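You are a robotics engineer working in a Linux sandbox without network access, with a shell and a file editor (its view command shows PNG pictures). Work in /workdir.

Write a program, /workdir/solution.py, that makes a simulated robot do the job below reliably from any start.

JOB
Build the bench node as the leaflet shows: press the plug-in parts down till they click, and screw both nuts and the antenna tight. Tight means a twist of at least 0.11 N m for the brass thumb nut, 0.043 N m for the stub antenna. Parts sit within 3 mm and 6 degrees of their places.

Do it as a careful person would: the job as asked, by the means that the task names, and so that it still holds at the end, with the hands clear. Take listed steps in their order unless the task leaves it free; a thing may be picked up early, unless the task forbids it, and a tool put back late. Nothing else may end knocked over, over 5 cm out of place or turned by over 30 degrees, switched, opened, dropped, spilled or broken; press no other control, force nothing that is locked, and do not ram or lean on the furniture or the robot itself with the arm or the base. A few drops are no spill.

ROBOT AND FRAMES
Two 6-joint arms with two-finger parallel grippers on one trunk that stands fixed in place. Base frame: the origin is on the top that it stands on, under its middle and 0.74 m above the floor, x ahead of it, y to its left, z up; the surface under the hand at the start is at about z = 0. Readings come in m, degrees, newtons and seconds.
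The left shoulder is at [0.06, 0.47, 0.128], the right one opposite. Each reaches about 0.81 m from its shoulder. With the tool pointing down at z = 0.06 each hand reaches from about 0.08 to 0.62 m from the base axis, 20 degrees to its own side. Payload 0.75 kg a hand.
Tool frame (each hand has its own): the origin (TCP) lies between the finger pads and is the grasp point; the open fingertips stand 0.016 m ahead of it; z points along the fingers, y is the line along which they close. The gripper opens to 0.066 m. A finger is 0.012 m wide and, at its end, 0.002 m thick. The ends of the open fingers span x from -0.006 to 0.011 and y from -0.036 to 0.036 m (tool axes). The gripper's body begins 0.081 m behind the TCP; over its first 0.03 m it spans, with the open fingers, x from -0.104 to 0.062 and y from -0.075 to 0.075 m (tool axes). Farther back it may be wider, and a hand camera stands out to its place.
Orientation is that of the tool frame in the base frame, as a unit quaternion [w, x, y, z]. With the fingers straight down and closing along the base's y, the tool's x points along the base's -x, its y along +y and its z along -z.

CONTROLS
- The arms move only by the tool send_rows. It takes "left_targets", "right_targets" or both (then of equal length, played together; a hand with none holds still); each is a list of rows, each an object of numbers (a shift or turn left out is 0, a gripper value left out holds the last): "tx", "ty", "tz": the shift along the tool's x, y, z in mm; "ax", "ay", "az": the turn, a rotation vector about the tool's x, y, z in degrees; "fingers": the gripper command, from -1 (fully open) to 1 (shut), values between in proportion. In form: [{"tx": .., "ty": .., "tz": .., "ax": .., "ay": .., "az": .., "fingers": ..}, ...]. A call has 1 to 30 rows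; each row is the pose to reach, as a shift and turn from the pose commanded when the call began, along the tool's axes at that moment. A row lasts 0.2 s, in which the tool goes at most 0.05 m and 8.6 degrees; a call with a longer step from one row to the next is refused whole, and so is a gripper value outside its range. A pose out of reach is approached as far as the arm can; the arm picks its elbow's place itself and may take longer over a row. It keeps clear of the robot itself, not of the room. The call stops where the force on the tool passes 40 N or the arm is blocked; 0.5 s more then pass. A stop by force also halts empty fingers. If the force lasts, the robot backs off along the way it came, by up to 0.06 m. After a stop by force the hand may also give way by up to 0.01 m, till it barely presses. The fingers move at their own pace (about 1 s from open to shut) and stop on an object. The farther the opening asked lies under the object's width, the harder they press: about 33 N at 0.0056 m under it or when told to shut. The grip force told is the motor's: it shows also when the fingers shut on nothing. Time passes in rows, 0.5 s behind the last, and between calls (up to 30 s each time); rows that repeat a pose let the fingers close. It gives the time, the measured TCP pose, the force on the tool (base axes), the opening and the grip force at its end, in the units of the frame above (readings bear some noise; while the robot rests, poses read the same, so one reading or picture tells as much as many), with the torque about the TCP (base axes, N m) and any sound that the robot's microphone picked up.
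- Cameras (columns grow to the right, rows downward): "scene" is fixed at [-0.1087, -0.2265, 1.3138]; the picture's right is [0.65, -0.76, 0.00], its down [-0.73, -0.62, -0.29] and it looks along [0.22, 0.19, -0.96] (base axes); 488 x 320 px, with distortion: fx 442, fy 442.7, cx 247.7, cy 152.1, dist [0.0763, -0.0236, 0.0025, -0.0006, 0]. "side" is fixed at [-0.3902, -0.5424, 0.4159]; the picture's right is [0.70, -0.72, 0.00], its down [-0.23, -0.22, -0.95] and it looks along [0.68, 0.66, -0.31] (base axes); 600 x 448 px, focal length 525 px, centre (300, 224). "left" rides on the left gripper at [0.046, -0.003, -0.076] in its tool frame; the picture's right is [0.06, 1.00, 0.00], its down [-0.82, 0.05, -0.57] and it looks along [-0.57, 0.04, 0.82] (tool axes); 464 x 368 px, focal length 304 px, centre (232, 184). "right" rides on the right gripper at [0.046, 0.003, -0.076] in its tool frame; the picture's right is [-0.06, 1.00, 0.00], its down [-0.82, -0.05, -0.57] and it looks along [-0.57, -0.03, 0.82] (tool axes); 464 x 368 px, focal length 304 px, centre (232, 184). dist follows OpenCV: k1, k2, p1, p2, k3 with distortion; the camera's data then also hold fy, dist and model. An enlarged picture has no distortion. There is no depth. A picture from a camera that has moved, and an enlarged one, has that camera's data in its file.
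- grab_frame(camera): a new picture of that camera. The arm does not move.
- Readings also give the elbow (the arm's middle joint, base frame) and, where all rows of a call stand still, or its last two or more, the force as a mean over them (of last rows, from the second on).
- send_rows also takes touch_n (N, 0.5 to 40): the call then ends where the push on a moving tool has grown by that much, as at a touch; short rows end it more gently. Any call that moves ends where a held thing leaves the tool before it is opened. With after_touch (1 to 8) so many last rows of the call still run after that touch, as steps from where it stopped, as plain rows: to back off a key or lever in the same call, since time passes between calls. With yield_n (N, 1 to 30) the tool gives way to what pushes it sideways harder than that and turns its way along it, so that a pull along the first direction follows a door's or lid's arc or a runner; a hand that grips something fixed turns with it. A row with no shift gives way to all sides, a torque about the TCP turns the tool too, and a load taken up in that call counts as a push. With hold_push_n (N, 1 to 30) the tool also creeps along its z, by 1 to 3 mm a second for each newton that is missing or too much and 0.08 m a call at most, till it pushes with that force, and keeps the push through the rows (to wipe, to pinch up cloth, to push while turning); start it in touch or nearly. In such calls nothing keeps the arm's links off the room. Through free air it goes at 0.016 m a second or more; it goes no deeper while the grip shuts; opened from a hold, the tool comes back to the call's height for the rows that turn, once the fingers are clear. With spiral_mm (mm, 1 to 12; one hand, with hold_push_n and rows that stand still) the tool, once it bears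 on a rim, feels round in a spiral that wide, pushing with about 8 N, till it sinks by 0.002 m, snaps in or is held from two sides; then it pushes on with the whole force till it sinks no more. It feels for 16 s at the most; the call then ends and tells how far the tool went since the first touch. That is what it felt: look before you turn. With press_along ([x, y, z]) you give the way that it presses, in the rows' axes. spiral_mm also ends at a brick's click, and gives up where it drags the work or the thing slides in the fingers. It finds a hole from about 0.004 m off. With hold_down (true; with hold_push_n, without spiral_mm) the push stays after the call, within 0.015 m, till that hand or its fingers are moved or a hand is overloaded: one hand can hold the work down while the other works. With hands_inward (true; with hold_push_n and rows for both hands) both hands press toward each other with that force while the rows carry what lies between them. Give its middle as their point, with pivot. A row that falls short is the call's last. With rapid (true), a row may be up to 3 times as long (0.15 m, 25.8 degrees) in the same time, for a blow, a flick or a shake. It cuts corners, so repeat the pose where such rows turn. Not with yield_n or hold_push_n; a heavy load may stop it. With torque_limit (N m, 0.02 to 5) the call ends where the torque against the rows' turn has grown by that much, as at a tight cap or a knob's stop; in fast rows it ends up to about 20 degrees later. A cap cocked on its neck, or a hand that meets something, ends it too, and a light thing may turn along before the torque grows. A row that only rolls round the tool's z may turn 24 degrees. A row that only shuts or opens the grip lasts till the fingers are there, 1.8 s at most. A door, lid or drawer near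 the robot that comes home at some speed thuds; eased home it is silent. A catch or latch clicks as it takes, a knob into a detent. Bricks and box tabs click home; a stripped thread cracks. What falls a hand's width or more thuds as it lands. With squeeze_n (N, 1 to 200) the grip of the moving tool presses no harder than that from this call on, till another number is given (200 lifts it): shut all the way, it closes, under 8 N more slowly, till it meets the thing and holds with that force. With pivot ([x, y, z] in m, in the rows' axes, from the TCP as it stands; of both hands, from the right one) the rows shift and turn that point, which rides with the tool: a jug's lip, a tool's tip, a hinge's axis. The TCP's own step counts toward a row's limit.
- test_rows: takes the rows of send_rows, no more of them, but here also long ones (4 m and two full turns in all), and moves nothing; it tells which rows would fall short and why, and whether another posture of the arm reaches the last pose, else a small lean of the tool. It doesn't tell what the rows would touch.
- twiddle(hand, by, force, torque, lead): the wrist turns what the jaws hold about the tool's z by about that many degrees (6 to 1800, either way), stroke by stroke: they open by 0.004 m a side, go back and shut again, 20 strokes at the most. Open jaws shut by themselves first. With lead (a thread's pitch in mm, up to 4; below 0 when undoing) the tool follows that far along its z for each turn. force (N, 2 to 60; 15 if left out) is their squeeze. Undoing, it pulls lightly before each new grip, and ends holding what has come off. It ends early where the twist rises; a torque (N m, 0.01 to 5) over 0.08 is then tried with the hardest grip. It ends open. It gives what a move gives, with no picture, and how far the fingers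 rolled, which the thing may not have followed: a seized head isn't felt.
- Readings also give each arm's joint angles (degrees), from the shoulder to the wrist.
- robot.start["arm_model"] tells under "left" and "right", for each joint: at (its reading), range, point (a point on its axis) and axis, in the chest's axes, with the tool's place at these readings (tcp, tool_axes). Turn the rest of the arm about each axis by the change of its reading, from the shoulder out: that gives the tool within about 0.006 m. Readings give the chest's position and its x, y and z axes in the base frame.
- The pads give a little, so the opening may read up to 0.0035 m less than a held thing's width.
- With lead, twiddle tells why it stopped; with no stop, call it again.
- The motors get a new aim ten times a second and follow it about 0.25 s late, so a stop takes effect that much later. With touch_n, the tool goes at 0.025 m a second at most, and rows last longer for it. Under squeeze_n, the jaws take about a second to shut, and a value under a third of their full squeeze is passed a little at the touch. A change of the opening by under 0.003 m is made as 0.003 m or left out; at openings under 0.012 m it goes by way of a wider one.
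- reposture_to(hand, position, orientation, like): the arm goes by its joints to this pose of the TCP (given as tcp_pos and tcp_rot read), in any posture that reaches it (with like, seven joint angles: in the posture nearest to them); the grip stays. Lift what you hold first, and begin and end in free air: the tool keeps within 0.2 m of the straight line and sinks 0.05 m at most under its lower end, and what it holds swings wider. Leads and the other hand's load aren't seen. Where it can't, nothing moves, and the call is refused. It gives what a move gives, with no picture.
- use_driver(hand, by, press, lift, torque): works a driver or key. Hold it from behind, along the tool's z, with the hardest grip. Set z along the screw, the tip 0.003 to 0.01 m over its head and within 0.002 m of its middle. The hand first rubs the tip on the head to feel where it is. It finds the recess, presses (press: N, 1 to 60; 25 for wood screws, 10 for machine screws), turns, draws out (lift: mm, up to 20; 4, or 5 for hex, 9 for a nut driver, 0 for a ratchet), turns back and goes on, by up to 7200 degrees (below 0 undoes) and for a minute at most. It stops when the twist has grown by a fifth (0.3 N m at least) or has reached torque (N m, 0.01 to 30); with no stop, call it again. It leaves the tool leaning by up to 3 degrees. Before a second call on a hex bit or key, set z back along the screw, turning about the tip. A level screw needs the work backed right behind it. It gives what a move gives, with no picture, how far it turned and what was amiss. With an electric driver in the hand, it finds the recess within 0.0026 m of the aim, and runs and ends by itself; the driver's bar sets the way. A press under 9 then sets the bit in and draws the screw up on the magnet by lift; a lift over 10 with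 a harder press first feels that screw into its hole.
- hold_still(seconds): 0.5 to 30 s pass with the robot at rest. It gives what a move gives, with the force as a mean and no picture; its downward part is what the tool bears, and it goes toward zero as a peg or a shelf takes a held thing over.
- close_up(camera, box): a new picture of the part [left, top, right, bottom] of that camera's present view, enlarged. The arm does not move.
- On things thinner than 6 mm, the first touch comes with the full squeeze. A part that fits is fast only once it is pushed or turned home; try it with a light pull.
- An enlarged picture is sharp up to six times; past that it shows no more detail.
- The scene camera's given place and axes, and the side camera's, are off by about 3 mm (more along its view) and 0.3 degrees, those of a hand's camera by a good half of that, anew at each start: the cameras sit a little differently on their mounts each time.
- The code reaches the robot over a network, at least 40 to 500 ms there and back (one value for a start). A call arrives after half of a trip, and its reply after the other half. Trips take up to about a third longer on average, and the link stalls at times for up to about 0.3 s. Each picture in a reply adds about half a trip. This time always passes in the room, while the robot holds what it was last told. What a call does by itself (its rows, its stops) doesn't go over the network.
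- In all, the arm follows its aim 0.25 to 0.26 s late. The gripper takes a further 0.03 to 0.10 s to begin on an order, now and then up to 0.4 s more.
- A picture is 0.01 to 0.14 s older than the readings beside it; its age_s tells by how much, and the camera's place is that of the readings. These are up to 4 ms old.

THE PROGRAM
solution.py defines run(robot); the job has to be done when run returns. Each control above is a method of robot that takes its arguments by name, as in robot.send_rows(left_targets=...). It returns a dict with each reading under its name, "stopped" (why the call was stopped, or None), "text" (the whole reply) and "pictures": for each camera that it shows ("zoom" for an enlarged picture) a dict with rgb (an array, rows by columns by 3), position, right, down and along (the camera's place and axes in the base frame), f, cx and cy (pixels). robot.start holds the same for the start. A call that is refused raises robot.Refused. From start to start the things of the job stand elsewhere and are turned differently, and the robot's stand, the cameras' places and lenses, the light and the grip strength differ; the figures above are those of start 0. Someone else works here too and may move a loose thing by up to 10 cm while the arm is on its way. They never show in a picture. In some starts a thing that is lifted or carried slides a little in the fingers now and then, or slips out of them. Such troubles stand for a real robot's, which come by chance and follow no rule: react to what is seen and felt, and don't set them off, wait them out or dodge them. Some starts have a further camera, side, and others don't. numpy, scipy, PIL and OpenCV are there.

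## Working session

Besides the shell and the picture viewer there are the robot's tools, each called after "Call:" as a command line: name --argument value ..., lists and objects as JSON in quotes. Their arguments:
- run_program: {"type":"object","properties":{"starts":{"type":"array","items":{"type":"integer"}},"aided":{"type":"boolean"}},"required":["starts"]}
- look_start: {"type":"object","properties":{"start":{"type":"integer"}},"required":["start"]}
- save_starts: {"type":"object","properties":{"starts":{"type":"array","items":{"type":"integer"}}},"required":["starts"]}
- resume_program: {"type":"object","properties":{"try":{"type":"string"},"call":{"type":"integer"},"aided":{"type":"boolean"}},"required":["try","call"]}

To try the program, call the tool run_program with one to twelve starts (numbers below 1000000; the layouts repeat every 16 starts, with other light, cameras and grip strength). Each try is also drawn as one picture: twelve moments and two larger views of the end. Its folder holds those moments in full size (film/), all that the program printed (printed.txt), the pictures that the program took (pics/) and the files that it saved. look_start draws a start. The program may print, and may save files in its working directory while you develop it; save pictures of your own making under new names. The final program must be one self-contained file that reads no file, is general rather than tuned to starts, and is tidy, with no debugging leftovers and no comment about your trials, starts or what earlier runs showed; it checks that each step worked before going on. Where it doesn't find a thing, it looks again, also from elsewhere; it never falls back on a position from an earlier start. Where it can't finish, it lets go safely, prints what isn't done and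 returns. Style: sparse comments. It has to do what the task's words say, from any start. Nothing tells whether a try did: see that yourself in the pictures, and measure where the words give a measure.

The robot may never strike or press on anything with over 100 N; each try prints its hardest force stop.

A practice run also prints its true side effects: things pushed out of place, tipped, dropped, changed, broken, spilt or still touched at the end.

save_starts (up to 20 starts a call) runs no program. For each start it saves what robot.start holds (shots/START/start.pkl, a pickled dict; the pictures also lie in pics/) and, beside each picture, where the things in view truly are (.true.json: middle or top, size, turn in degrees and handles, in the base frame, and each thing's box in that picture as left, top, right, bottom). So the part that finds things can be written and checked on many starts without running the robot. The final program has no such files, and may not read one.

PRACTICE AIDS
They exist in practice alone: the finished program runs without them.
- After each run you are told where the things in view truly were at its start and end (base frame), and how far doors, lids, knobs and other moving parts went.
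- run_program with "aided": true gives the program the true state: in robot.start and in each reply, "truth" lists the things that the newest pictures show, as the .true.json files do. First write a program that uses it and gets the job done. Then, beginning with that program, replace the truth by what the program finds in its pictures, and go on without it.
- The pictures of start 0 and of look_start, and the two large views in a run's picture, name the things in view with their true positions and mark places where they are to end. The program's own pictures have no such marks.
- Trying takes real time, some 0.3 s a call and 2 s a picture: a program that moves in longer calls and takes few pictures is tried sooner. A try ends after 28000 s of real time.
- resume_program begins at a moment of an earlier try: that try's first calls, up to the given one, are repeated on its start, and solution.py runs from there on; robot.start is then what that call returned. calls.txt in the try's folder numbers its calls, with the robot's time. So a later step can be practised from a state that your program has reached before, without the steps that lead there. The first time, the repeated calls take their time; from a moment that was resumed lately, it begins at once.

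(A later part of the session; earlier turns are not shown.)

```bash
cd /workdir && cat src/e_vision.py
```

```text
# ---------------------------------------------------------------- pictures

def tone(rgb):
    return np.log(rgb + np.float32(30))


def hue(toned):
    """Two colour differences and the brightness."""
    return np.stack([toned[..., 0] - toned[..., 1], toned[..., 2] - toned[..., 1], toned.mean(-1)], -1)


class View:
    """A picture without distortion, balanced so that the bench has its own colour."""

    def __init__(self, picture, T, bench, blockers=()):
        self.T, self.blockers = T, list(blockers)
        self.f, self.centre = picture["f"], np.array([picture["cx"], picture["cy"]]) - 0.5
        self.rgb = np.asarray(picture["rgb"], np.float32)
        self.size = np.array(self.rgb.shape[1::-1])
        self.balance(bench)

    def balance(self, bench):
        few = self.rgb[::4, ::4].reshape(-1, 3)
        for width in (0.12, 0.07):
            off = hue(tone(few)) - hue(tone(np.asarray(bench, np.float32)))
            near = (norm(off[:, :2], axis=1) < width) & (np.abs(off[:, 2]) < 0.35)
            if near.mean() > 0.12:
                bench = np.median(few[near], axis=0)
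        self.bench = bench
        self.image = tone(self.rgb * (COLOUR[0] / bench).astype(np.float32))
        self.blurred = {}

    def blur(self, sigma):
        if sigma not in self.blurred:
            self.blurred[sigma] = cv2.GaussianBlur(self.image, (0, 0), sigma)
        return self.blurred[sigma]

    def project(self, points):
        q = apply(inv(self.T), points)
        return q[..., :2] / np.maximum(q[..., 2:], 1) * self.f + self.centre

    def rays(self, pixels):
        u = (np.asarray(pixels, float) - self.centre) / self.f
        return np.concatenate([u, np.ones_like(u[..., :1])], -1) @ self.T[:3, :3].T

    def onto(self, pixels, z):
        rays = self.rays(pixels)
        return self.T[:3, 3] + rays * ((z - self.T[2, 3]) / rays[..., 2:])

    def inside(self, pixels, margin=0):
        return ((pixels >= margin) & (pixels <= self.size - 1 - margin)).all(-1)

    def pixel(self, point):
        return max(apply(inv(self.T), point)[2], 10) / self.f

    def free(self, scale=1.0):
        """1 where the fingers don't hide the scene."""
        mask = np.ones(np.round(self.size[::-1] * scale).astype(int), np.float32)
        for solid in self.blockers:
            polygon = cv2.convexHull(np.round(self.project(solid.corners) * scale).astype(np.int32))
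            cv2.fillConvexPoly(mask, polygon, 0.0)
        return cv2.erode(mask, np.ones((5, 5)))

    def edges(self, solids, T, others=(), spacing=5.0, blocked=True):
        """The outline of solids at T that lies in the picture; others may hide it."""
        pixel = self.pixel(apply(T, corners(solids).mean(0)))
        others = moved(self.blockers * blocked + list(others), inv(T))
        points, across, *rest = outline(solids, apply(inv(T), self.T[:3, 3]), pixel, others, spacing)
        at = self.project(apply(T, points))
        normal = unit(self.project(apply(T, points + 0.1 * across)) - at)
        keep = self.inside(at, 3)
        return [a[keep] for a in (points, at, normal, *rest)]

    def steps(self, at, normal, near, far, reach):
        """The three clearest colour steps within reach across each point: where they lie and how clear they are."""
        stride = max(1.0, round(reach / 8))
        s = np.arange(-np.ceil(reach / stride) - 2, np.ceil(reach / stride) + 3) * stride
        image, along = self.blur(0.7 * stride), normal[:, ::-1] * [-1, 1]
        profile = 0
        for k in (-1.5, 0, 1.5):
            u = ((at + k * along)[:, None] + s[:, None] * normal[:, None]).astype(np.float32)
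            profile = profile + cv2.remap(image, u[..., 0], u[..., 1], cv2.INTER_LINEAR, None, cv2.BORDER_REPLICATE)
        slope = (profile[:, 2:] - profile[:, :-2]) / 3
        size = norm(slope, axis=2)
        expected = tone(COLOUR[far]) - tone(COLOUR[near])
        trust = (np.minimum(TRUST[near], TRUST[far]) * np.minimum(norm(expected, axis=1) / 0.7, 1))[:, None]
        size *= 1 - trust * np.clip(0.55 - (unit(slope) * unit(expected)[:, None]).sum(2), 0, 0.85)
        a, b, c = size[:, :-2], size[:, 1:-1], size[:, 2:]
        peaks = np.where((b > a) & (b >= c), b, 0)
        best = np.argsort(-peaks, axis=1)[:, :3]
        fine = s[2:-2] + stride * np.clip(0.5 * (a - c) / np.minimum(a - 2 * b + c, -1e-6), -0.5, 0.5)
        height = np.take_along_axis(peaks, best, 1)
        clear = height ** 2 / (height ** 2 + 0.11 ** 2) * np.sqrt(height / (height[:, :1] + 1e-6))
        return np.take_along_axis(fine, best, 1), clear


class Fit:
    """A pose, the share of its outline that the pictures bear out, that outline's length and the pose's spread."""

    def __init__(self, T, support=0.0, length=0.0, spread=None):
        self.T, self.support, self.length, self.score = T, support, length, 0.0
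        self.spread = np.eye(6) * 1e4 if spread is None else spread


def fit(views, solids, T, reaches=(10, 5, 3), others=(), loose=(30, 30, 30, 20, 20, 20), axes=None, prior=None):
    """Pull the outline onto the pictures' edges. loose is the doubt about the prior: shifts and turns along axes."""
    prior = T if prior is None else prior
    axes = np.kron(np.eye(2), np.eye(3) if axes is None else axes[:3, :3])
    stiff = axes @ np.diag(1.0 / np.square(np.array(loose, float))) @ axes.T
    result = Fit(T)
    for reach in reaches:
        found = []
        for view in views:
            points, at, normal, weight, near, far = view.edges(solids, T, others, max(4.0, reach * 0.7))
            if len(points):
                found.append((view, points, at, normal, weight, *view.steps(at, normal, near, far, reach)))
        if sum(len(f[1]) for f in found) < 8:
            return Fit(T)
        for width in np.maximum(reach * np.array([0.7, 0.5, 0.35, 0.25]), 0.9):
            H = stiff.copy()
            g = -stiff @ np.r_[T[:3, 3] - prior[:3, 3], rotvec(T[:3, :3] @ prior[:3, :3].T)]
            held = total = length = 0.0
            for view, points, at, normal, weight, offsets, clear in found:
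                P = apply(T, points)
                now = view.project(P)
                miss = offsets - ((now - at) * normal).sum(1)[:, None]
                merit = clear / (1 + (miss / width) ** 2) ** 2
                pick = merit.argmax(1)[:, None]
                miss, merit = np.take_along_axis(miss, pick, 1)[:, 0], np.take_along_axis(merit, pick, 1)[:, 0]
                depth = apply(inv(view.T), P)[:, 2:]
                pull = np.c_[normal * view.f, -(normal * (now - view.centre)).sum(1)] / depth @ view.T[:3, :3].T
                J = np.c_[pull, np.radians(np.cross(P - T[:3, 3], pull))]
                w = weight * merit / (1.5 + (0.15 * view.f / depth[:, 0]) ** 2)
                H += (J.T * w) @ J
                g += (J.T * w) @ miss
                slack = 1.3 + 0.12 * view.f / depth[:, 0]
                held += (weight * np.take_along_axis(clear, pick, 1)[:, 0] * (np.abs(miss) < slack)).sum()
                total += weight.sum()
                length += (weight * depth[:, 0]).sum() / view.f * max(4.0, reach * 0.7)
            step = np.linalg.solve(H, g)
            T = pose(rot(step[3:]) @ T[:3, :3], T[:3, 3] + step[:3])
            result = Fit(T, held / total, length, np.linalg.inv(H))
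    return result


def likeness(toned):
    """For each paint, how well each pixel matches it, from 0 to 1."""
    h = hue(toned)
    maps = []
    for name, colour in zip(PAINTS, COLOUR):
        best = 0
        shades = {"bench": (0.6, 0.8, 1.0, 1.2), "black": (0.4, 1, 1.7), "finger": (0.4, 1.0),
                  "metal": (0.45, 0.65, 0.9, 1.25), "white": (0.6, 0.85, 1.1)}.get(name, (0.45, 0.7, 1.0, 1.3))
        for shade in shades:
            for glare in (0,) if name in ("bench", "finger") else (0, 25):
                off = h - hue(tone(colour * np.float32(shade) + np.float32(glare)))
                width = 0.075 if name == "bench" else 0.09 + 0.13 * norm(hue(tone(colour))[:2])
                best = np.maximum(best, np.exp(-0.5 * ((off[..., 0] ** 2 + off[..., 1] ** 2) / np.float32(width ** 2)
                                                       + (off[..., 2] / 0.2) ** 2)))
        maps.append(best)
    return np.array(maps, np.float32)


class Finder:
    """Slides rendered guesses over a reduced cut of a picture and scores their edges and colours."""

    def __init__(self, view, point, radius, reach, pixel):
        self.view, self.scale = view, min(1.0, view.pixel(point) / pixel)
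        self.reach = int(np.ceil(reach / view.pixel(point) * self.scale))
        half = int(1.5 * radius / view.pixel(point) * self.scale) + self.reach + 4
        self.corner = np.round((view.project(point) + 0.5) * self.scale).astype(int) - half
        small = cv2.resize(view.image, None, fx=self.scale, fy=self.scale, interpolation=cv2.INTER_AREA)
        cut = np.c_[np.eye(2), -self.corner]
        smooth = cv2.GaussianBlur(cv2.warpAffine(small, cut, (2 * half, 2 * half), borderMode=cv2.BORDER_REPLICATE), (0, 0), 0.7)
        gx, gy = (cv2.Sobel(smooth, cv2.CV_32F, *d, scale=0.25) for d in ((1, 0), (0, 1)))
        maps = []
        for a in np.arange(8) * np.pi / 8:
            c, s = np.float32(np.cos(a)), np.float32(np.sin(a))
            edge = np.maximum(norm(c * gx + s * gy, axis=2) - norm(c * gy - s * gx, axis=2), 0)
            edge = edge ** 2 / (edge ** 2 + 0.12 ** 2)
            maps.append(0.5 * (edge + cv2.dilate(edge, np.ones((3, 3)))) - 0.3)
        like = likeness(smooth)
        floor = np.array([0.15 if t > 0.5 else 0.45 for t in TRUST], np.float32)[:, None, None]
        colour = like * (1 - 0.6 * like[0]) - floor * like[0] - 0.35 * (1 - like) * (TRUST > 0.5)[:, None, None]
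        colour[PAINT["hole"]] = 0
        self.maps = (np.concatenate([np.array(maps), colour]) * cv2.warpAffine(view.free(self.scale), cut, (2 * half, 2 * half)))
        self.maps = self.maps.astype(np.float32)

    def template(self, solids, T):
        view, spacing = self.view, 2.5 / self.scale
        eye, pixel = apply(inv(T), view.T[:3, 3]), view.pixel(T[:3, 3])
        points, across, weight, _, _ = outline(solids, eye, pixel, (), spacing)
        at = view.project(apply(T, points))
        normal = view.project(apply(T, points + 0.1 * across)) - at
        bins = np.round(np.arctan2(normal[:, 1], normal[:, 0]) * 8 / np.pi).astype(int) % 8
        low, high = at.min(0), at.max(0)
        step = max(spacing * 0.7, np.sqrt(np.prod(high - low) / 200))
        grid = np.stack(np.meshgrid(*(np.arange(a + step / 2, b + 1, step) for a, b in zip(low, high))), -1).reshape(-1, 2)
        _, paint, _, which = cast(solids, eye, view.rays(grid) @ T[:3, :3])
        hit = which >= 0
        at = np.round((np.r_[at, grid[hit]] + 0.5) * self.scale - 0.5).astype(int) - self.corner - self.reach
        weight = np.r_[weight, np.full(hit.sum(), 0.8 * weight.sum() / max(hit.sum(), 1))]
        return np.r_[bins, 8 + paint[hit]], np.clip(at, 0, self.maps.shape[1] - 2 * self.reach - 1), weight / weight.sum()

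    def slide(self, solids, T):
        """The best score of the guess T within reach, and the guess moved there at the same height."""
        layers, at, weight = self.template(solids, T)
        windows = np.lib.stride_tricks.sliding_window_view(self.maps, (2 * self.reach + 1,) * 2, (1, 2))
        score = np.tensordot(weight.astype(np.float32), windows[layers, at[:, 1], at[:, 0]], 1)
        y, x = np.unravel_index(score.argmax(), score.shape)
        middle = apply(T, corners(solids).mean(0))
        there = self.view.onto(self.view.project(middle) + (np.array([x, y]) - self.reach) / self.scale, middle[2])
        return score.max(), shift(*(there - middle)) @ T


def refine(views, kind, T, doubt, loose, others=(), axes=None, prior=None):
    """Fit a pose that may be off by about doubt (mm). Turns are about the thing's middle."""
    first = np.clip(doubt / min(view.pixel(T[:3, 3]) for view in views), 3.5, 30)
    reaches = np.r_[np.geomspace(first, 3, 2 + int(first > 7) + int(first > 15)), 3]
    centre = shift(*kind.middle)
    result = fit(views, moved(kind.solids, inv(centre)), T @ centre, reaches, others, loose, axes,
                 None if prior is None else prior @ centre)
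    result.T = result.T @ inv(centre)
    return result


def search(view, kind, guesses, reach, loose, others=(), tries=3):
    """The best fit among the guesses, each slid within reach; its merit joins colours and edges."""
    pixel = np.clip(kind.radius / 28, 0.5, 1.8)
    finder = Finder(view, apply(guesses[0], kind.middle), kind.radius, reach, pixel)
    scored = sorted((finder.slide(kind.solids, T) for T in guesses), key=lambda entry: -entry[0])
    fits = []
    for score, T in scored[:tries]:
        if not fits or score > scored[0][0] - 0.1:
            fits.append(refine([view], kind, T, 2.5 * pixel, loose, others))
            fits[-1].score = score
    return max(fits, key=lambda f: f.score + f.support)
```

```bash
cd /workdir && cat src/f_arm.py
```

```text
# ---------------------------------------------------------------- arms

STIFFNESS = np.radians([130.0, 280.0, 230.0, 40.0, 100.0, 12.0])
CENTRE = np.array([280.0, 0.0, 60.0])
SHOULDER = np.eye(6)[1]


class Trouble(Exception):
    """A move or a check went wrong; the step is taken up again."""


class Friction:
    """How far the joints trail their aims, learnt by a Kalman filter.

    Its state: the error of the commanded pose as it is reckoned, each joint's sag and each joint's dead band."""

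    def __init__(self, side):
        self.side, self.state = side, np.r_[np.zeros(12), np.ones(6)]
        self.spread = np.diag(np.r_[np.zeros(6), 0.05, 0.3, 0.15, 0.1, 0.1, 0.05, 0.4, 0.2, [0.4] * 4] ** 2)
        self.doubt(4, 0.5)

    def doubt(self, mm, degrees):
        self.spread[:6], self.spread[:, :6] = 0, 0
        self.spread[:6, :6] = np.diag(np.repeat([mm, degrees], 3) ** 2)

    def model(self, q):
        reach = norm((chain(self.side, q)[1][4] - shoulder(self.side))[:2])
        return (np.array([0, -0.0018 * reach, -0.25, 0, 0, 0]),
                np.array([0.09, 0.35 + 0.0016 * reach, 0.22, 0.12, 0.1, 0.1]))

    def lead(self, q, way):
        sag, band = self.model(q)
        return sag + self.state[6:12] + way * band * np.clip(self.state[12:], 0.3, 2.5)

    def learn(self, q, way, trailed, distance):
        """Take in a move that ended in free air. Returns the correction of the commanded pose."""
        drift = np.array([0.3, 1, 1, 0.7, 0.7, 0.3]) * (0.02 + 0.004 * distance)
        self.spread[6:12, 6:12] += np.diag(drift ** 2)
        H = np.c_[-np.linalg.pinv(jacobian(self.side, q, CENTRE)), np.eye(6), np.diag(way * self.model(q)[1])][way != 0]
        noise = np.diag(np.array([0.07, 0.13, 0.13, 0.11, 0.13, 0.11])[way != 0] ** 2) * (1 + min(distance, 20) / 10)
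        gain = self.spread @ H.T @ np.linalg.inv(H @ self.spread @ H.T + noise)
        self.state += gain @ np.clip(trailed - self.lead(q, way), -1.5, 1.5)[way != 0]
        self.spread -= gain @ H @ self.spread
        error, self.state[:6] = self.state[:6].copy(), 0
        return pose(rot(error[3:]), CENTRE + error[:3]) @ shift(*-CENTRE)


class Arm:
    """One arm and its camera. Poses are true ones: the joints' readings corrected by their offsets."""

    def __init__(self, robot, side):
        self.robot, self.side = robot, side
        self.offsets, self.lean, self.friction = np.zeros(6), np.zeros(3), Friction(side)
        self.read(robot.start)
        self.sent = chain(side, self.q)[0]
        self.camera = robot.start["pictures"][side]
        u, _, vt = np.linalg.svd(np.c_[self.camera["right"], self.camera["down"], self.camera["along"]])
        self.eye = inv(self.sent) @ pose(u @ vt, np.array(self.camera["position"]) * 1000)
        self.bench, self.load, self.hold = COLOUR[0], None, None

    def read(self, reply):
        """The joint readings are coarse; the tool's reading refines them."""
        w, x, y, z = reply[self.side + "_tcp_rot"]
        told = pose(Rotation.from_quat([x, y, z, w]).as_matrix(), np.array(reply[self.side + "_tcp_pos"]) * 1000)
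        q = np.delete(reply[self.side + "_joint angles"], 2) * np.where(JOINT_AXES[:, 1], 1, -SIDE[self.side])
        T, weight = chain(self.side, q)[0], np.repeat([1 / 0.12, 1 / 0.05], 3)
        J = jacobian(self.side, q, T[:3, 3]) * weight[:, None]
        miss = np.r_[told[:3, 3] - T[:3, 3], rotvec(told @ inv(T))] * weight
        self.q = q + np.linalg.solve(J.T @ J + np.eye(6) / 0.03 ** 2, J.T @ miss)
        self.width = reply[self.side + "_grip_width"] * 1000
        self.force = np.array(reply.get(self.side + "_mean force", reply[self.side + "_force"]))
        self.reply = reply

    def pose_at(self, q):
        return chain(self.side, q + self.offsets)[0]

    @property
    def pose(self):
        return self.pose_at(self.q)

    @property
    def aim(self):
        aim = solve_joints(self.side, self.sent)
        return self.q if np.isnan(aim).any() else aim

    def joints(self, T):
        return solve_joints(self.side, T) - self.offsets

    def room(self, T):
        return joint_room(self.side, self.joints(T)).min(-1)

    def lose_track(self, mm, degrees):
        self.sent = chain(self.side, self.q)[0]
        self.friction.doubt(mm, degrees)

    def send(self, aims, opening=None, **options):
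        """Play joint aims as rows. Returns the replies' text."""
        poses, text = [], ""
        for aim in aims:
            last, T = poses[-1] if poses else self.sent, chain(self.side, aim)[0]
            n = int(np.ceil(max(np.array(gap(last, T)) / (44, 7.8)) + 1e-6))
            poses += [blend(last, T, (i + 1) / n) for i in range(n)]
        for first in range(0, len(poses), 30):
            rows = [inv(self.sent) @ T for T in poses[first:first + 30]]
            rows = [dict(zip(("tx", "ty", "tz", "ax", "ay", "az"), map(float, np.r_[D[:3, 3], rotvec(D)]))) for D in rows]
            if opening is not None:
                rows = [dict(row, fingers=float(np.clip(1 - 2 * opening / WIDEST, -1, 1))) for row in rows]
            self.read(self.robot.send_rows(**{self.side + "_targets": rows}, **options))
            self.sent, text = poses[first:first + 30][-1], text + self.reply["text"]
            if self.reply["stopped"] or "out of reach" in self.reply["text"]:
                self.lose_track(4, 0.5)
                raise Trouble(self.reply["stopped"] or "a pose was out of reach")
        return text

    def follow(self, path, opening=None, free=True):
        """Go along joint postures, leading each joint by as much as its friction holds it back."""
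        if np.isnan(path).any():
            raise Trouble("a pose was out of reach")
        start = q = self.q
        aim, way, aims = self.aim, np.zeros(6), []
        before = path[-2] if len(path) > 1 else q
        ease = (0.55, 0.85) if np.abs(path[-1] - before).max() > 0.6 else ()
        for goal in [*path[:-1], *(before + share * (path[-1] - before) for share in ease), path[-1]]:
            going = np.abs(goal - q) > 0.035
            way = np.where(going, np.sign(goal - q), way)
            slack = q + self.friction.lead(q, 0.6 * way)
            if not aims and (slack[1] - aim[1]) * way[1] > 0.3:
                aims.append(np.where((slack - aim) * way > 0, slack, aim))
            q = np.where(going, goal, q)
            aim = np.where(way != 0, q + self.friction.lead(q, way), aim)
            aims.append(aim)
        text = self.send(aims + aims[-1:], opening)
        if free and way.any():
            self.sent = self.friction.learn(self.q, way, aim - self.q, np.abs(self.q - start).max()) @ self.sent
        trace(self, start, path[-1], way)  #D
        return text

    def line(self, T, stride=12.0):
        here = self.pose
        n = int(np.ceil(max(np.array(gap(here, T)) / (stride, 6.0)) + 1e-6))
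        return self.joints(np.array([blend(here, T, (i + 1) / n) for i in range(n)]))

    def move(self, T, stride=12.0, opening=None, free=True):
        return self.follow(self.line(T, stride), opening, free)

    def miss(self, T, point=PAD):
        return apply(T, point) - apply(self.pose, point)

    def lever(self, point):
        """How a point on the tool moves for one degree of each joint."""
        return jacobian(self.side, self.q + self.offsets, apply(self.pose, point))[:3]

    def poise(self, T, point, height, within, tries=10):
        """Hover at about that height, where a dip of the shoulder alone brings the point to its place at T.

        The joints stick and slip, so only the first three correct, and only as far as is needed."""
        for n in range(tries + 1):
            J, miss = self.lever(point), self.miss(T, point)
            aside = miss - J[:, 1] * miss[2] / J[2, 1]
            goal = self.joints(T) + SHOULDER * height / J[2, 1]
            askew = gap(self.pose, self.pose_at(goal))[1]
            level = -1.2 < -miss[2] - height < 1.8
            note("   poise", n, aside[:2], -miss[2], askew)  #D
            if n == tries or (level and askew < 0.7 and norm(aside) < within * (1 + 0.08 * n)):
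                return norm(aside)
            if askew < 0.7 and norm(aside) < 3:
                step = np.linalg.solve(J[:, :3], aside + J[:, 1] / J[2, 1] * (miss[2] + height))
                step *= norm(J[:2, :3], axis=0) * np.abs(step) > 0.55 * within
                rise = -miss[2] + J[2, 2] * step[2] - height
                step[1] = 0 if -0.7 < rise < 1.2 else -rise / J[2, 1]
                goal = self.q + np.r_[step, 0, 0, 0]
            self.follow([goal])

    def dip(self, depth, point=PAD, free=False):
        """Lower a point on the tool by the shoulder alone."""
        step, n = SHOULDER * -depth / self.lever(point)[2, 1], int(abs(depth) / 2) + 1
        return self.follow([self.q + step * (i + 1) / n for i in range(n)], free=free)

    def fingers(self, opening):
        return self.send([self.aim], opening)

    def push(self, force, point, rows=4):
        """Press down at a point on the tool with the joints' springs, so that no force goes sideways."""
        give = np.degrees(self.lever(point)[2]) / 1000 * -force / STIFFNESS
        start, goal = self.aim, self.q + self.friction.lead(self.q, 0.5 * np.sign(give) * SHOULDER) + give
        return self.send([start + (goal - start) * min((i + 1) / rows, 1) for i in range(rows + 2)])

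    def snap(self, box):
        """A picture of a part of the camera's view, with the joints' readings and the opening that go with it."""
        return self.robot.close_up(camera=self.side, box=[float(v) for v in box])["pictures"]["zoom"], self.q, self.width

    def view(self, picture, q, width):
        tool = self.pose_at(q)
        load = moved(self.load.kind.solids, self.hold) if self.load else []
        view = View(picture, tool @ self.eye, self.bench, moved(finger_solids(width) + load, tool))
        self.bench = view.bench
        return view

    def box_round(self, points, margin):
        """The part of the camera's view that shows the points and a margin round them."""
        seen = apply(inv(self.pose @ self.eye), points)
        depth, size = np.maximum(seen[:, 2:], 20), np.array(self.camera["rgb"].shape[1::-1])
        at = seen[:, :2] / depth * self.camera["f"] + (self.camera["cx"], self.camera["cy"])
        low, high = (np.clip(f(at + sign * margin * self.camera["f"] / depth, axis=0), 0, size)
                     for f, sign in ((np.min, -1), (np.max, 1)))
        span = size * np.clip(((high - low) / size).max(), 0.17, 1)
        corner = np.clip((low + high - span) / 2, 0, size - span)
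        return np.r_[corner, corner + span]

    def look(self, points, margin):
        return self.view(*self.snap(self.box_round(points, margin)))
```

```bash
cd /workdir && cat src/g_plan.py src/h_sight.py
```

```text
# ---------------------------------------------------------------- planning

GRID, GRID_SIZE = np.array([-150.0, -750.0]), (900, 1500)
BACK, LIFT, PLAY = 45.0, 40.0, 3.5


class Thing:
    def __init__(self, kind, T=None):
        self.kind, self.T, self.seated = kind, T, False

    @property
    def middle(self):
        return apply(self.T, self.kind.middle)

    def solids(self):
        return moved(self.kind.solids, self.T)

    def hull(self):
        return apply(self.T, self.kind.hull)


def paint_on(grid, points, value):
    polygon = cv2.convexHull(np.round((points[:, :2] - GRID)[:, ::-1] * 16).astype(np.int32))
    cv2.fillConvexPoly(grid, polygon, float(value), cv2.LINE_8, 4)


def fixtures():
    """Heights of what stands round the work: the robot's pole and arm bases, the leaflets and the bins."""
    x, y = np.ogrid[:GRID_SIZE[0], :GRID_SIZE[1]]
    x, y = x + GRID[0], y + GRID[1]
    heights = np.clip((x - 488) * 1.9, 0, 270) + 0 * y
    heights = np.maximum(heights, np.where((x > 488) & (y > 60), 85, 0))
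    heights = np.maximum(heights, np.where(y < -470, np.clip((x - 440) * 1.9, 0, 270), 0))
    for middle, radius, height in (((0, 0), 52, 50), ((0, 0), 40, 110), ((-25, 0), 45, 600), ((60, 470), 110, 12),
                                   ((60, -470), 110, 12), ((60, 470), 75, 400), ((60, -470), 75, 400)):
        heights = np.maximum(heights, np.where(np.hypot(x - middle[0], y - middle[1]) < radius, height, 0))
    return heights.astype(np.float32)


class Relief:
    """Heights over the bench on a 1 mm grid, widened a little for the fingers and more for the rest of the hand."""

    def __init__(self, ground, things):
        heights = np.zeros(GRID_SIZE, np.float32)
        for solid in sorted((s for thing in things for s in thing.solids()), key=lambda s: s.corners[:, 2].max()):
            paint_on(heights, solid.corners, solid.corners[:, 2].max())
        self.heights = np.maximum(heights, ground)
        self.near = cv2.dilate(self.heights, cv2.getStructuringElement(cv2.MORPH_CROSS, (3, 3)))
        self.far = cv2.dilate(self.heights, np.ones((25, 25)))

    @staticmethod
    def at(grid, points):
        cell = np.clip(np.round(points[..., :2] - GRID).astype(np.int32), 0, np.array(GRID_SIZE) - 1)
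        return grid[cell[..., 0], cell[..., 1]]

    def over(self, grid, poses, points):
        """The least height of the points over the grid, for each pose."""
        P = (points @ poses[..., :3, :3].swapaxes(-1, -2) + poses[..., None, :3, 3]).astype(np.float32)
        return (P[..., 2] - self.at(grid, P)).min(-1)

    def clearance(self, poses, width, load=()):
        points = np.concatenate([BODY, finger_points(width)[::3], np.reshape(load, (-1, 3))])
        return self.over(self.far, poses, points)


def lean_of(poses):
    return np.degrees(np.arccos(np.clip(-poses[..., 2, 2], -1, 1)))


def grip_costs(arm, relief, kind, poses, rise=LIFT, lean_cost=1.0, play=PLAY):
    """For each pose of a thing and each grip: what taking or leaving it there costs, and the tool's pose for that."""
    G = np.array([grip.G for grip in kind.grips])
    tools = np.asarray(poses)[:, None, None] @ kind.symmetry[None, None] @ G[None, :, None]
    costs = np.full(tools.shape[:3], np.inf)
    n, g, s = np.nonzero((tools[..., 2, 2] < -np.cos(np.radians(61))) & (np.abs(tools[..., 2, 1]) < 0.45))
    T = tools[n, g, s]
    q = arm.joints(T)
    room = np.min([joint_room(arm.side, v) for v in (q, arm.joints(T @ shift(z=-BACK)), arm.joints(shift(z=rise) @ T))], 0)
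    cost = (np.array([grip.cost for grip in kind.grips])[g] + lean_cost * (lean_of(T) / 45) ** 2
            + 0.3 * np.square(np.maximum(1 - room / (5, 10, 15, 20, 20, 30), 0)).sum(1) + 0.1 * (q[:, 3] / 90) ** 2)
    widths = np.array([grip.width for grip in kind.grips])[g]
    for width in set(widths):
        k = np.flatnonzero((widths == width) & (room.min(1) > 1))
        fingers = np.r_[finger_points(min(width + 2 * play, WIDEST)), finger_points(width)[:36]]
        for part in np.array_split(k, len(k) // 1500 + 1):
            body = relief.over(relief.far, T[part], BODY)
            good = (relief.over(relief.near, T[part], fingers) > 0.9) & (body > 5)
            part, body = part[good], body[good]
            costs[n[part], g[part], s[part]] = cost[part] + 0.03 * np.maximum(15 - body, 0)
    return costs, tools


def route(arm, relief, goal, width):
    """Joint postures that take the hand and its load over everything to the goal."""
    load = apply(arm.hold, arm.load.kind.hull) if arm.load else ()
    ends, hub, best = [arm.pose, goal], np.array([270.0, 240.0 * SIDE[arm.side], 0.0]), (-np.inf, None)
    for level, pull in ((0, 0), (70, 0), (100, 0), (130, 0), (100, 40), (130, 40), (130, 90), (180, 90), (180, 160)):
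        ways = [shift(*(unit((hub - T[:3, 3]) * (1, 1, 0)) * pull + Z * max(level - T[2, 3], 0))) @ T for T in ends]
        stops = [arm.q, *arm.joints(np.array(ways)), arm.joints(goal)]
        if np.isnan(stops).any() or (level and arm.room(np.array(ways)).min() < 0):
            continue
        legs = []
        for a, b in zip(stops, stops[1:]):
            n = int(np.ceil(max(np.abs(b - a) / (4.5, 4.5, 5.5, 7, 7, 7.2)) - 0.02))
            legs.append([a + (b - a) * (i + 1) / n for i in range(n)])
        poses = np.array([arm.pose_at(q) for q in [stops[1]] + legs[1]])
        clear = relief.clearance(poses, width, load).min()
        if clear > best[0] + 1:
            best = clear, sum(legs, [])
        if clear > 14:
            break
    if best[0] < 0:
        raise Trouble("no clear way for the " + arm.side + " arm")
    return best[1] or [arm.q]


ATTITUDES = np.array([turn(Z * yaw) @ pose(DOWN) @ turn(Y * pitch) @ turn(X * side) for yaw in range(0, 360, 20)
                      for pitch in (-30, -15, 0, 12, 24, 36, 50) for side in (-30, -15, 0, 15, 30)])


def viewpoints(arm, relief, point, distances, spot=(0, -0.2)):
    """Clear poses from which the camera has the point at that spot of its picture, with the lines of sight."""
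    poses = np.repeat(ATTITUDES, len(distances), 0)
    rays = poses[:, :3, :3] @ arm.eye[:3, :3] @ unit(np.r_[spot, 1.0])
    sights = rays * np.tile(distances, len(ATTITUDES))[:, None]
    poses[:, :3, 3] = point - sights - poses[:, :3, :3] @ arm.eye[:3, 3]
    good = np.flatnonzero((arm.room(poses) > 3) & (rays[:, 2] < -0.5))
    good = good[relief.clearance(poses[good], WIDEST) > 25]
    return poses[good], sights[good]


def best_viewpoint(arm, relief, point, distance, bearing=-Z):
    poses, sights = viewpoints(arm, relief, point, distance * np.array([0.8, 1, 1.3, 1.7]))
    if not len(poses):
        return None, np.inf
    cost = (np.degrees(np.arccos(np.clip(unit(sights) @ unit(bearing), -1, 1))) / 12 + np.abs(poses[:, 2, 1])
            + 3 * np.abs(np.log(norm(sights, axis=1) / distance)) + np.abs(arm.joints(poses) - arm.q).max(1) / 80)
    return poses[cost.argmin()], cost.min()


def free_spots(relief, anchors, radius):
    """Near each anchor, the place with the most bare bench round it."""
    room = cv2.distanceTransform((relief.heights[::5, ::5] < 0.5).astype(np.uint8), cv2.DIST_L2, 5) * 5
    places = np.stack(np.indices(room.shape), -1) * 5.0 + GRID
    merit = np.where(room > radius + 10, np.minimum(room, radius + 55), -np.inf)
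    return [places[np.unravel_index((merit - 0.35 * norm(places - a, axis=-1)).argmax(), room.shape)] for a in anchors]


def stages(relief, kind):
    """Poses in which a thing may be put down to be taken anew, with their costs."""
    anchors = [(240, 0), (310, 0), (270, -120), (270, 120), (300, -260), (300, 260)]
    found = []
    for x, y in {tuple(spot) for spot in free_spots(relief, np.array(anchors), kind.radius)}:
        for R, cost in kind.lies:
            for yaw in (0,) if kind.round and abs(R[2, 2]) > 0.99 else range(0, 360, 30):
                if cost is not None:
                    found.append((kind.resting(rot(Z * yaw) @ R, x, y), cost))
    return np.array([T for T, _ in found]), np.array([cost for _, cost in found])


class Carry:
    """An arm takes a thing with the tool at first and leaves it with the tool at last."""

    def __init__(self, arm, grip, first, last, final):
        self.arm, self.grip, self.first, self.last, self.final = arm, grip, first, last, final


def plan_carry(arms, relief, thing, finish, shunned):
    """The first carry of the cheapest way to the goal. finish holds each arm's costs and tool poses there."""
    kind, hop = thing.kind, 1.2
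    start = [grip_costs(arm, relief, kind, [thing.T]) for arm in arms]
    for arm, tool in shunned:
        costs, tools = start[arms.index(arm)]
        costs += 2.0 * ((tools[..., :3, :3] * tool[:3, :3]).sum((-1, -2)) > 2.9)
    take = np.array([costs[0].min(1) for costs, _ in start])
    leave = np.array([costs.min((0, 2)) for costs, _ in finish])
    direct = leave
    if (take + leave).min() > hop + 0.5:
        poses, extra = stages(relief, kind)
        staged = [grip_costs(arm, relief, kind, poses) for arm in arms]
        stage = np.stack([costs.min(2) for costs, _ in staged], 1)
        extra = extra + hop + norm(poses[:, :2, 3] - thing.T[:2, 3], axis=1) / 1000
        for _ in range(4):
            onward = stage + ((stage + leave).min((1, 2)) + extra)[:, None, None]
            leave = np.minimum(direct, onward.min(0))
    if not np.isfinite((take + leave).min()):
        raise Trouble("no grip takes the " + kind.name + " to its place")
    a, g = np.unravel_index((take + leave).argmin(), take.shape)
    first = start[a][1][0, g, start[a][0][0, g].argmin()]
    final = direct[a, g] <= leave[a, g]
    costs, tools = finish[a] if final else staged[a]
    n = costs[:, g].min(1).argmin() if final else onward[:, a, g].argmin()
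    note("plan", kind.name, arms[a].side, "final", final, "cost", take[a, g], leave[a, g], "lean", lean_of(first), lean_of(tools[n, g, costs[n, g].argmin()]), "w", kind.grips[g].width)  #D
    return Carry(arms[a], kind.grips[g], first, tools[n, g, costs[n, g].argmin()], final)


# ---------------------------------------------------------------- calibration

TIP = shift(z=16)
OFFSET_DOUBT = np.array([1.5, 1.0, 1.0, 4.0, 4.0, 4.0, 0.2, 0.2, 0.1])


def calibrate_eye(arm):
    """Find the camera's true place on the hand from the open fingertips in its picture."""
    picture, _, width = arm.snap(np.tile(arm.camera["rgb"].shape[1::-1], 2) * (0.2, 0.1, 0.8, 0.7))
    found = fit([View(picture, arm.eye, arm.bench)], moved(finger_solids(width), inv(TIP)), TIP,
                (24, 16, 10, 6, 4, 3, 3), loose=(2, 2, 3, 0.2, 0.2, 0.2))
    note("eye", arm.side, found.support, found.T[:3, 3] - TIP[:3, 3], rotvec(found.T))  #D
    if found.support > 0.4:
        arm.eye, arm.lean = TIP @ inv(found.T) @ arm.eye, np.zeros(3)
    return found.support > 0.4


def adjust_offsets(arms, sightings, board):
    """Joint offsets, turns of the cameras about the fingertips and a level pose of the board that fit all sightings."""
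    stiff = np.diag(1 / np.r_[OFFSET_DOUBT, OFFSET_DOUBT, 1e3, 1e3, 1e3] ** 2)
    slack = np.diag(np.square([0.3, 0.3, 0.4, 0.25, 0.25, 0.06]))
    for width in (1e5, 1e4, 300, 40, 15, 15):
        H, misfits = stiff.copy(), []
        g = -stiff @ np.r_[arms[0].offsets, arms[0].lean, arms[1].offsets, arms[1].lean, 0, 0, 0]
        for arm, q, seen, spread in sightings:
            tool = arm.pose_at(q)
            T, tip = tool @ arm.eye @ seen, tool @ TIP
            miss = np.r_[board[:3, 3] - T[:3, 3], rotvec(board @ inv(T))]
            J, k = np.zeros((6, 21)), 9 * arms.index(arm)
            J[:, k:k + 6], J[:, 18:] = jacobian(arm.side, q + arm.offsets, T[:3, 3]), -np.eye(6)[:, [0, 1, 5]]
            J[:, k + 6:k + 9] = np.r_[np.radians(np.cross(tip[:3, :3].T, T[:3, 3] - tip[:3, 3])).T, tip[:3, :3]]
            W = np.linalg.inv(spread + slack)
            misfits.append(miss @ W @ miss)
            W /= 1 + misfits[-1] / width
            H, g = H + J.T @ W @ J, g + J.T @ W @ miss
        step = np.linalg.solve(H, g)
        for arm, own in zip(arms, step[:18].reshape(2, 9)):
            arm.offsets, arm.lean = arm.offsets + own[:6], arm.lean + own[6:]
            arm.eye = TIP @ turn(own[6:]) @ inv(TIP) @ arm.eye
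        board = shift(*step[18:20]) @ board @ turn(Z * step[20])
    return board, np.array(misfits)
```

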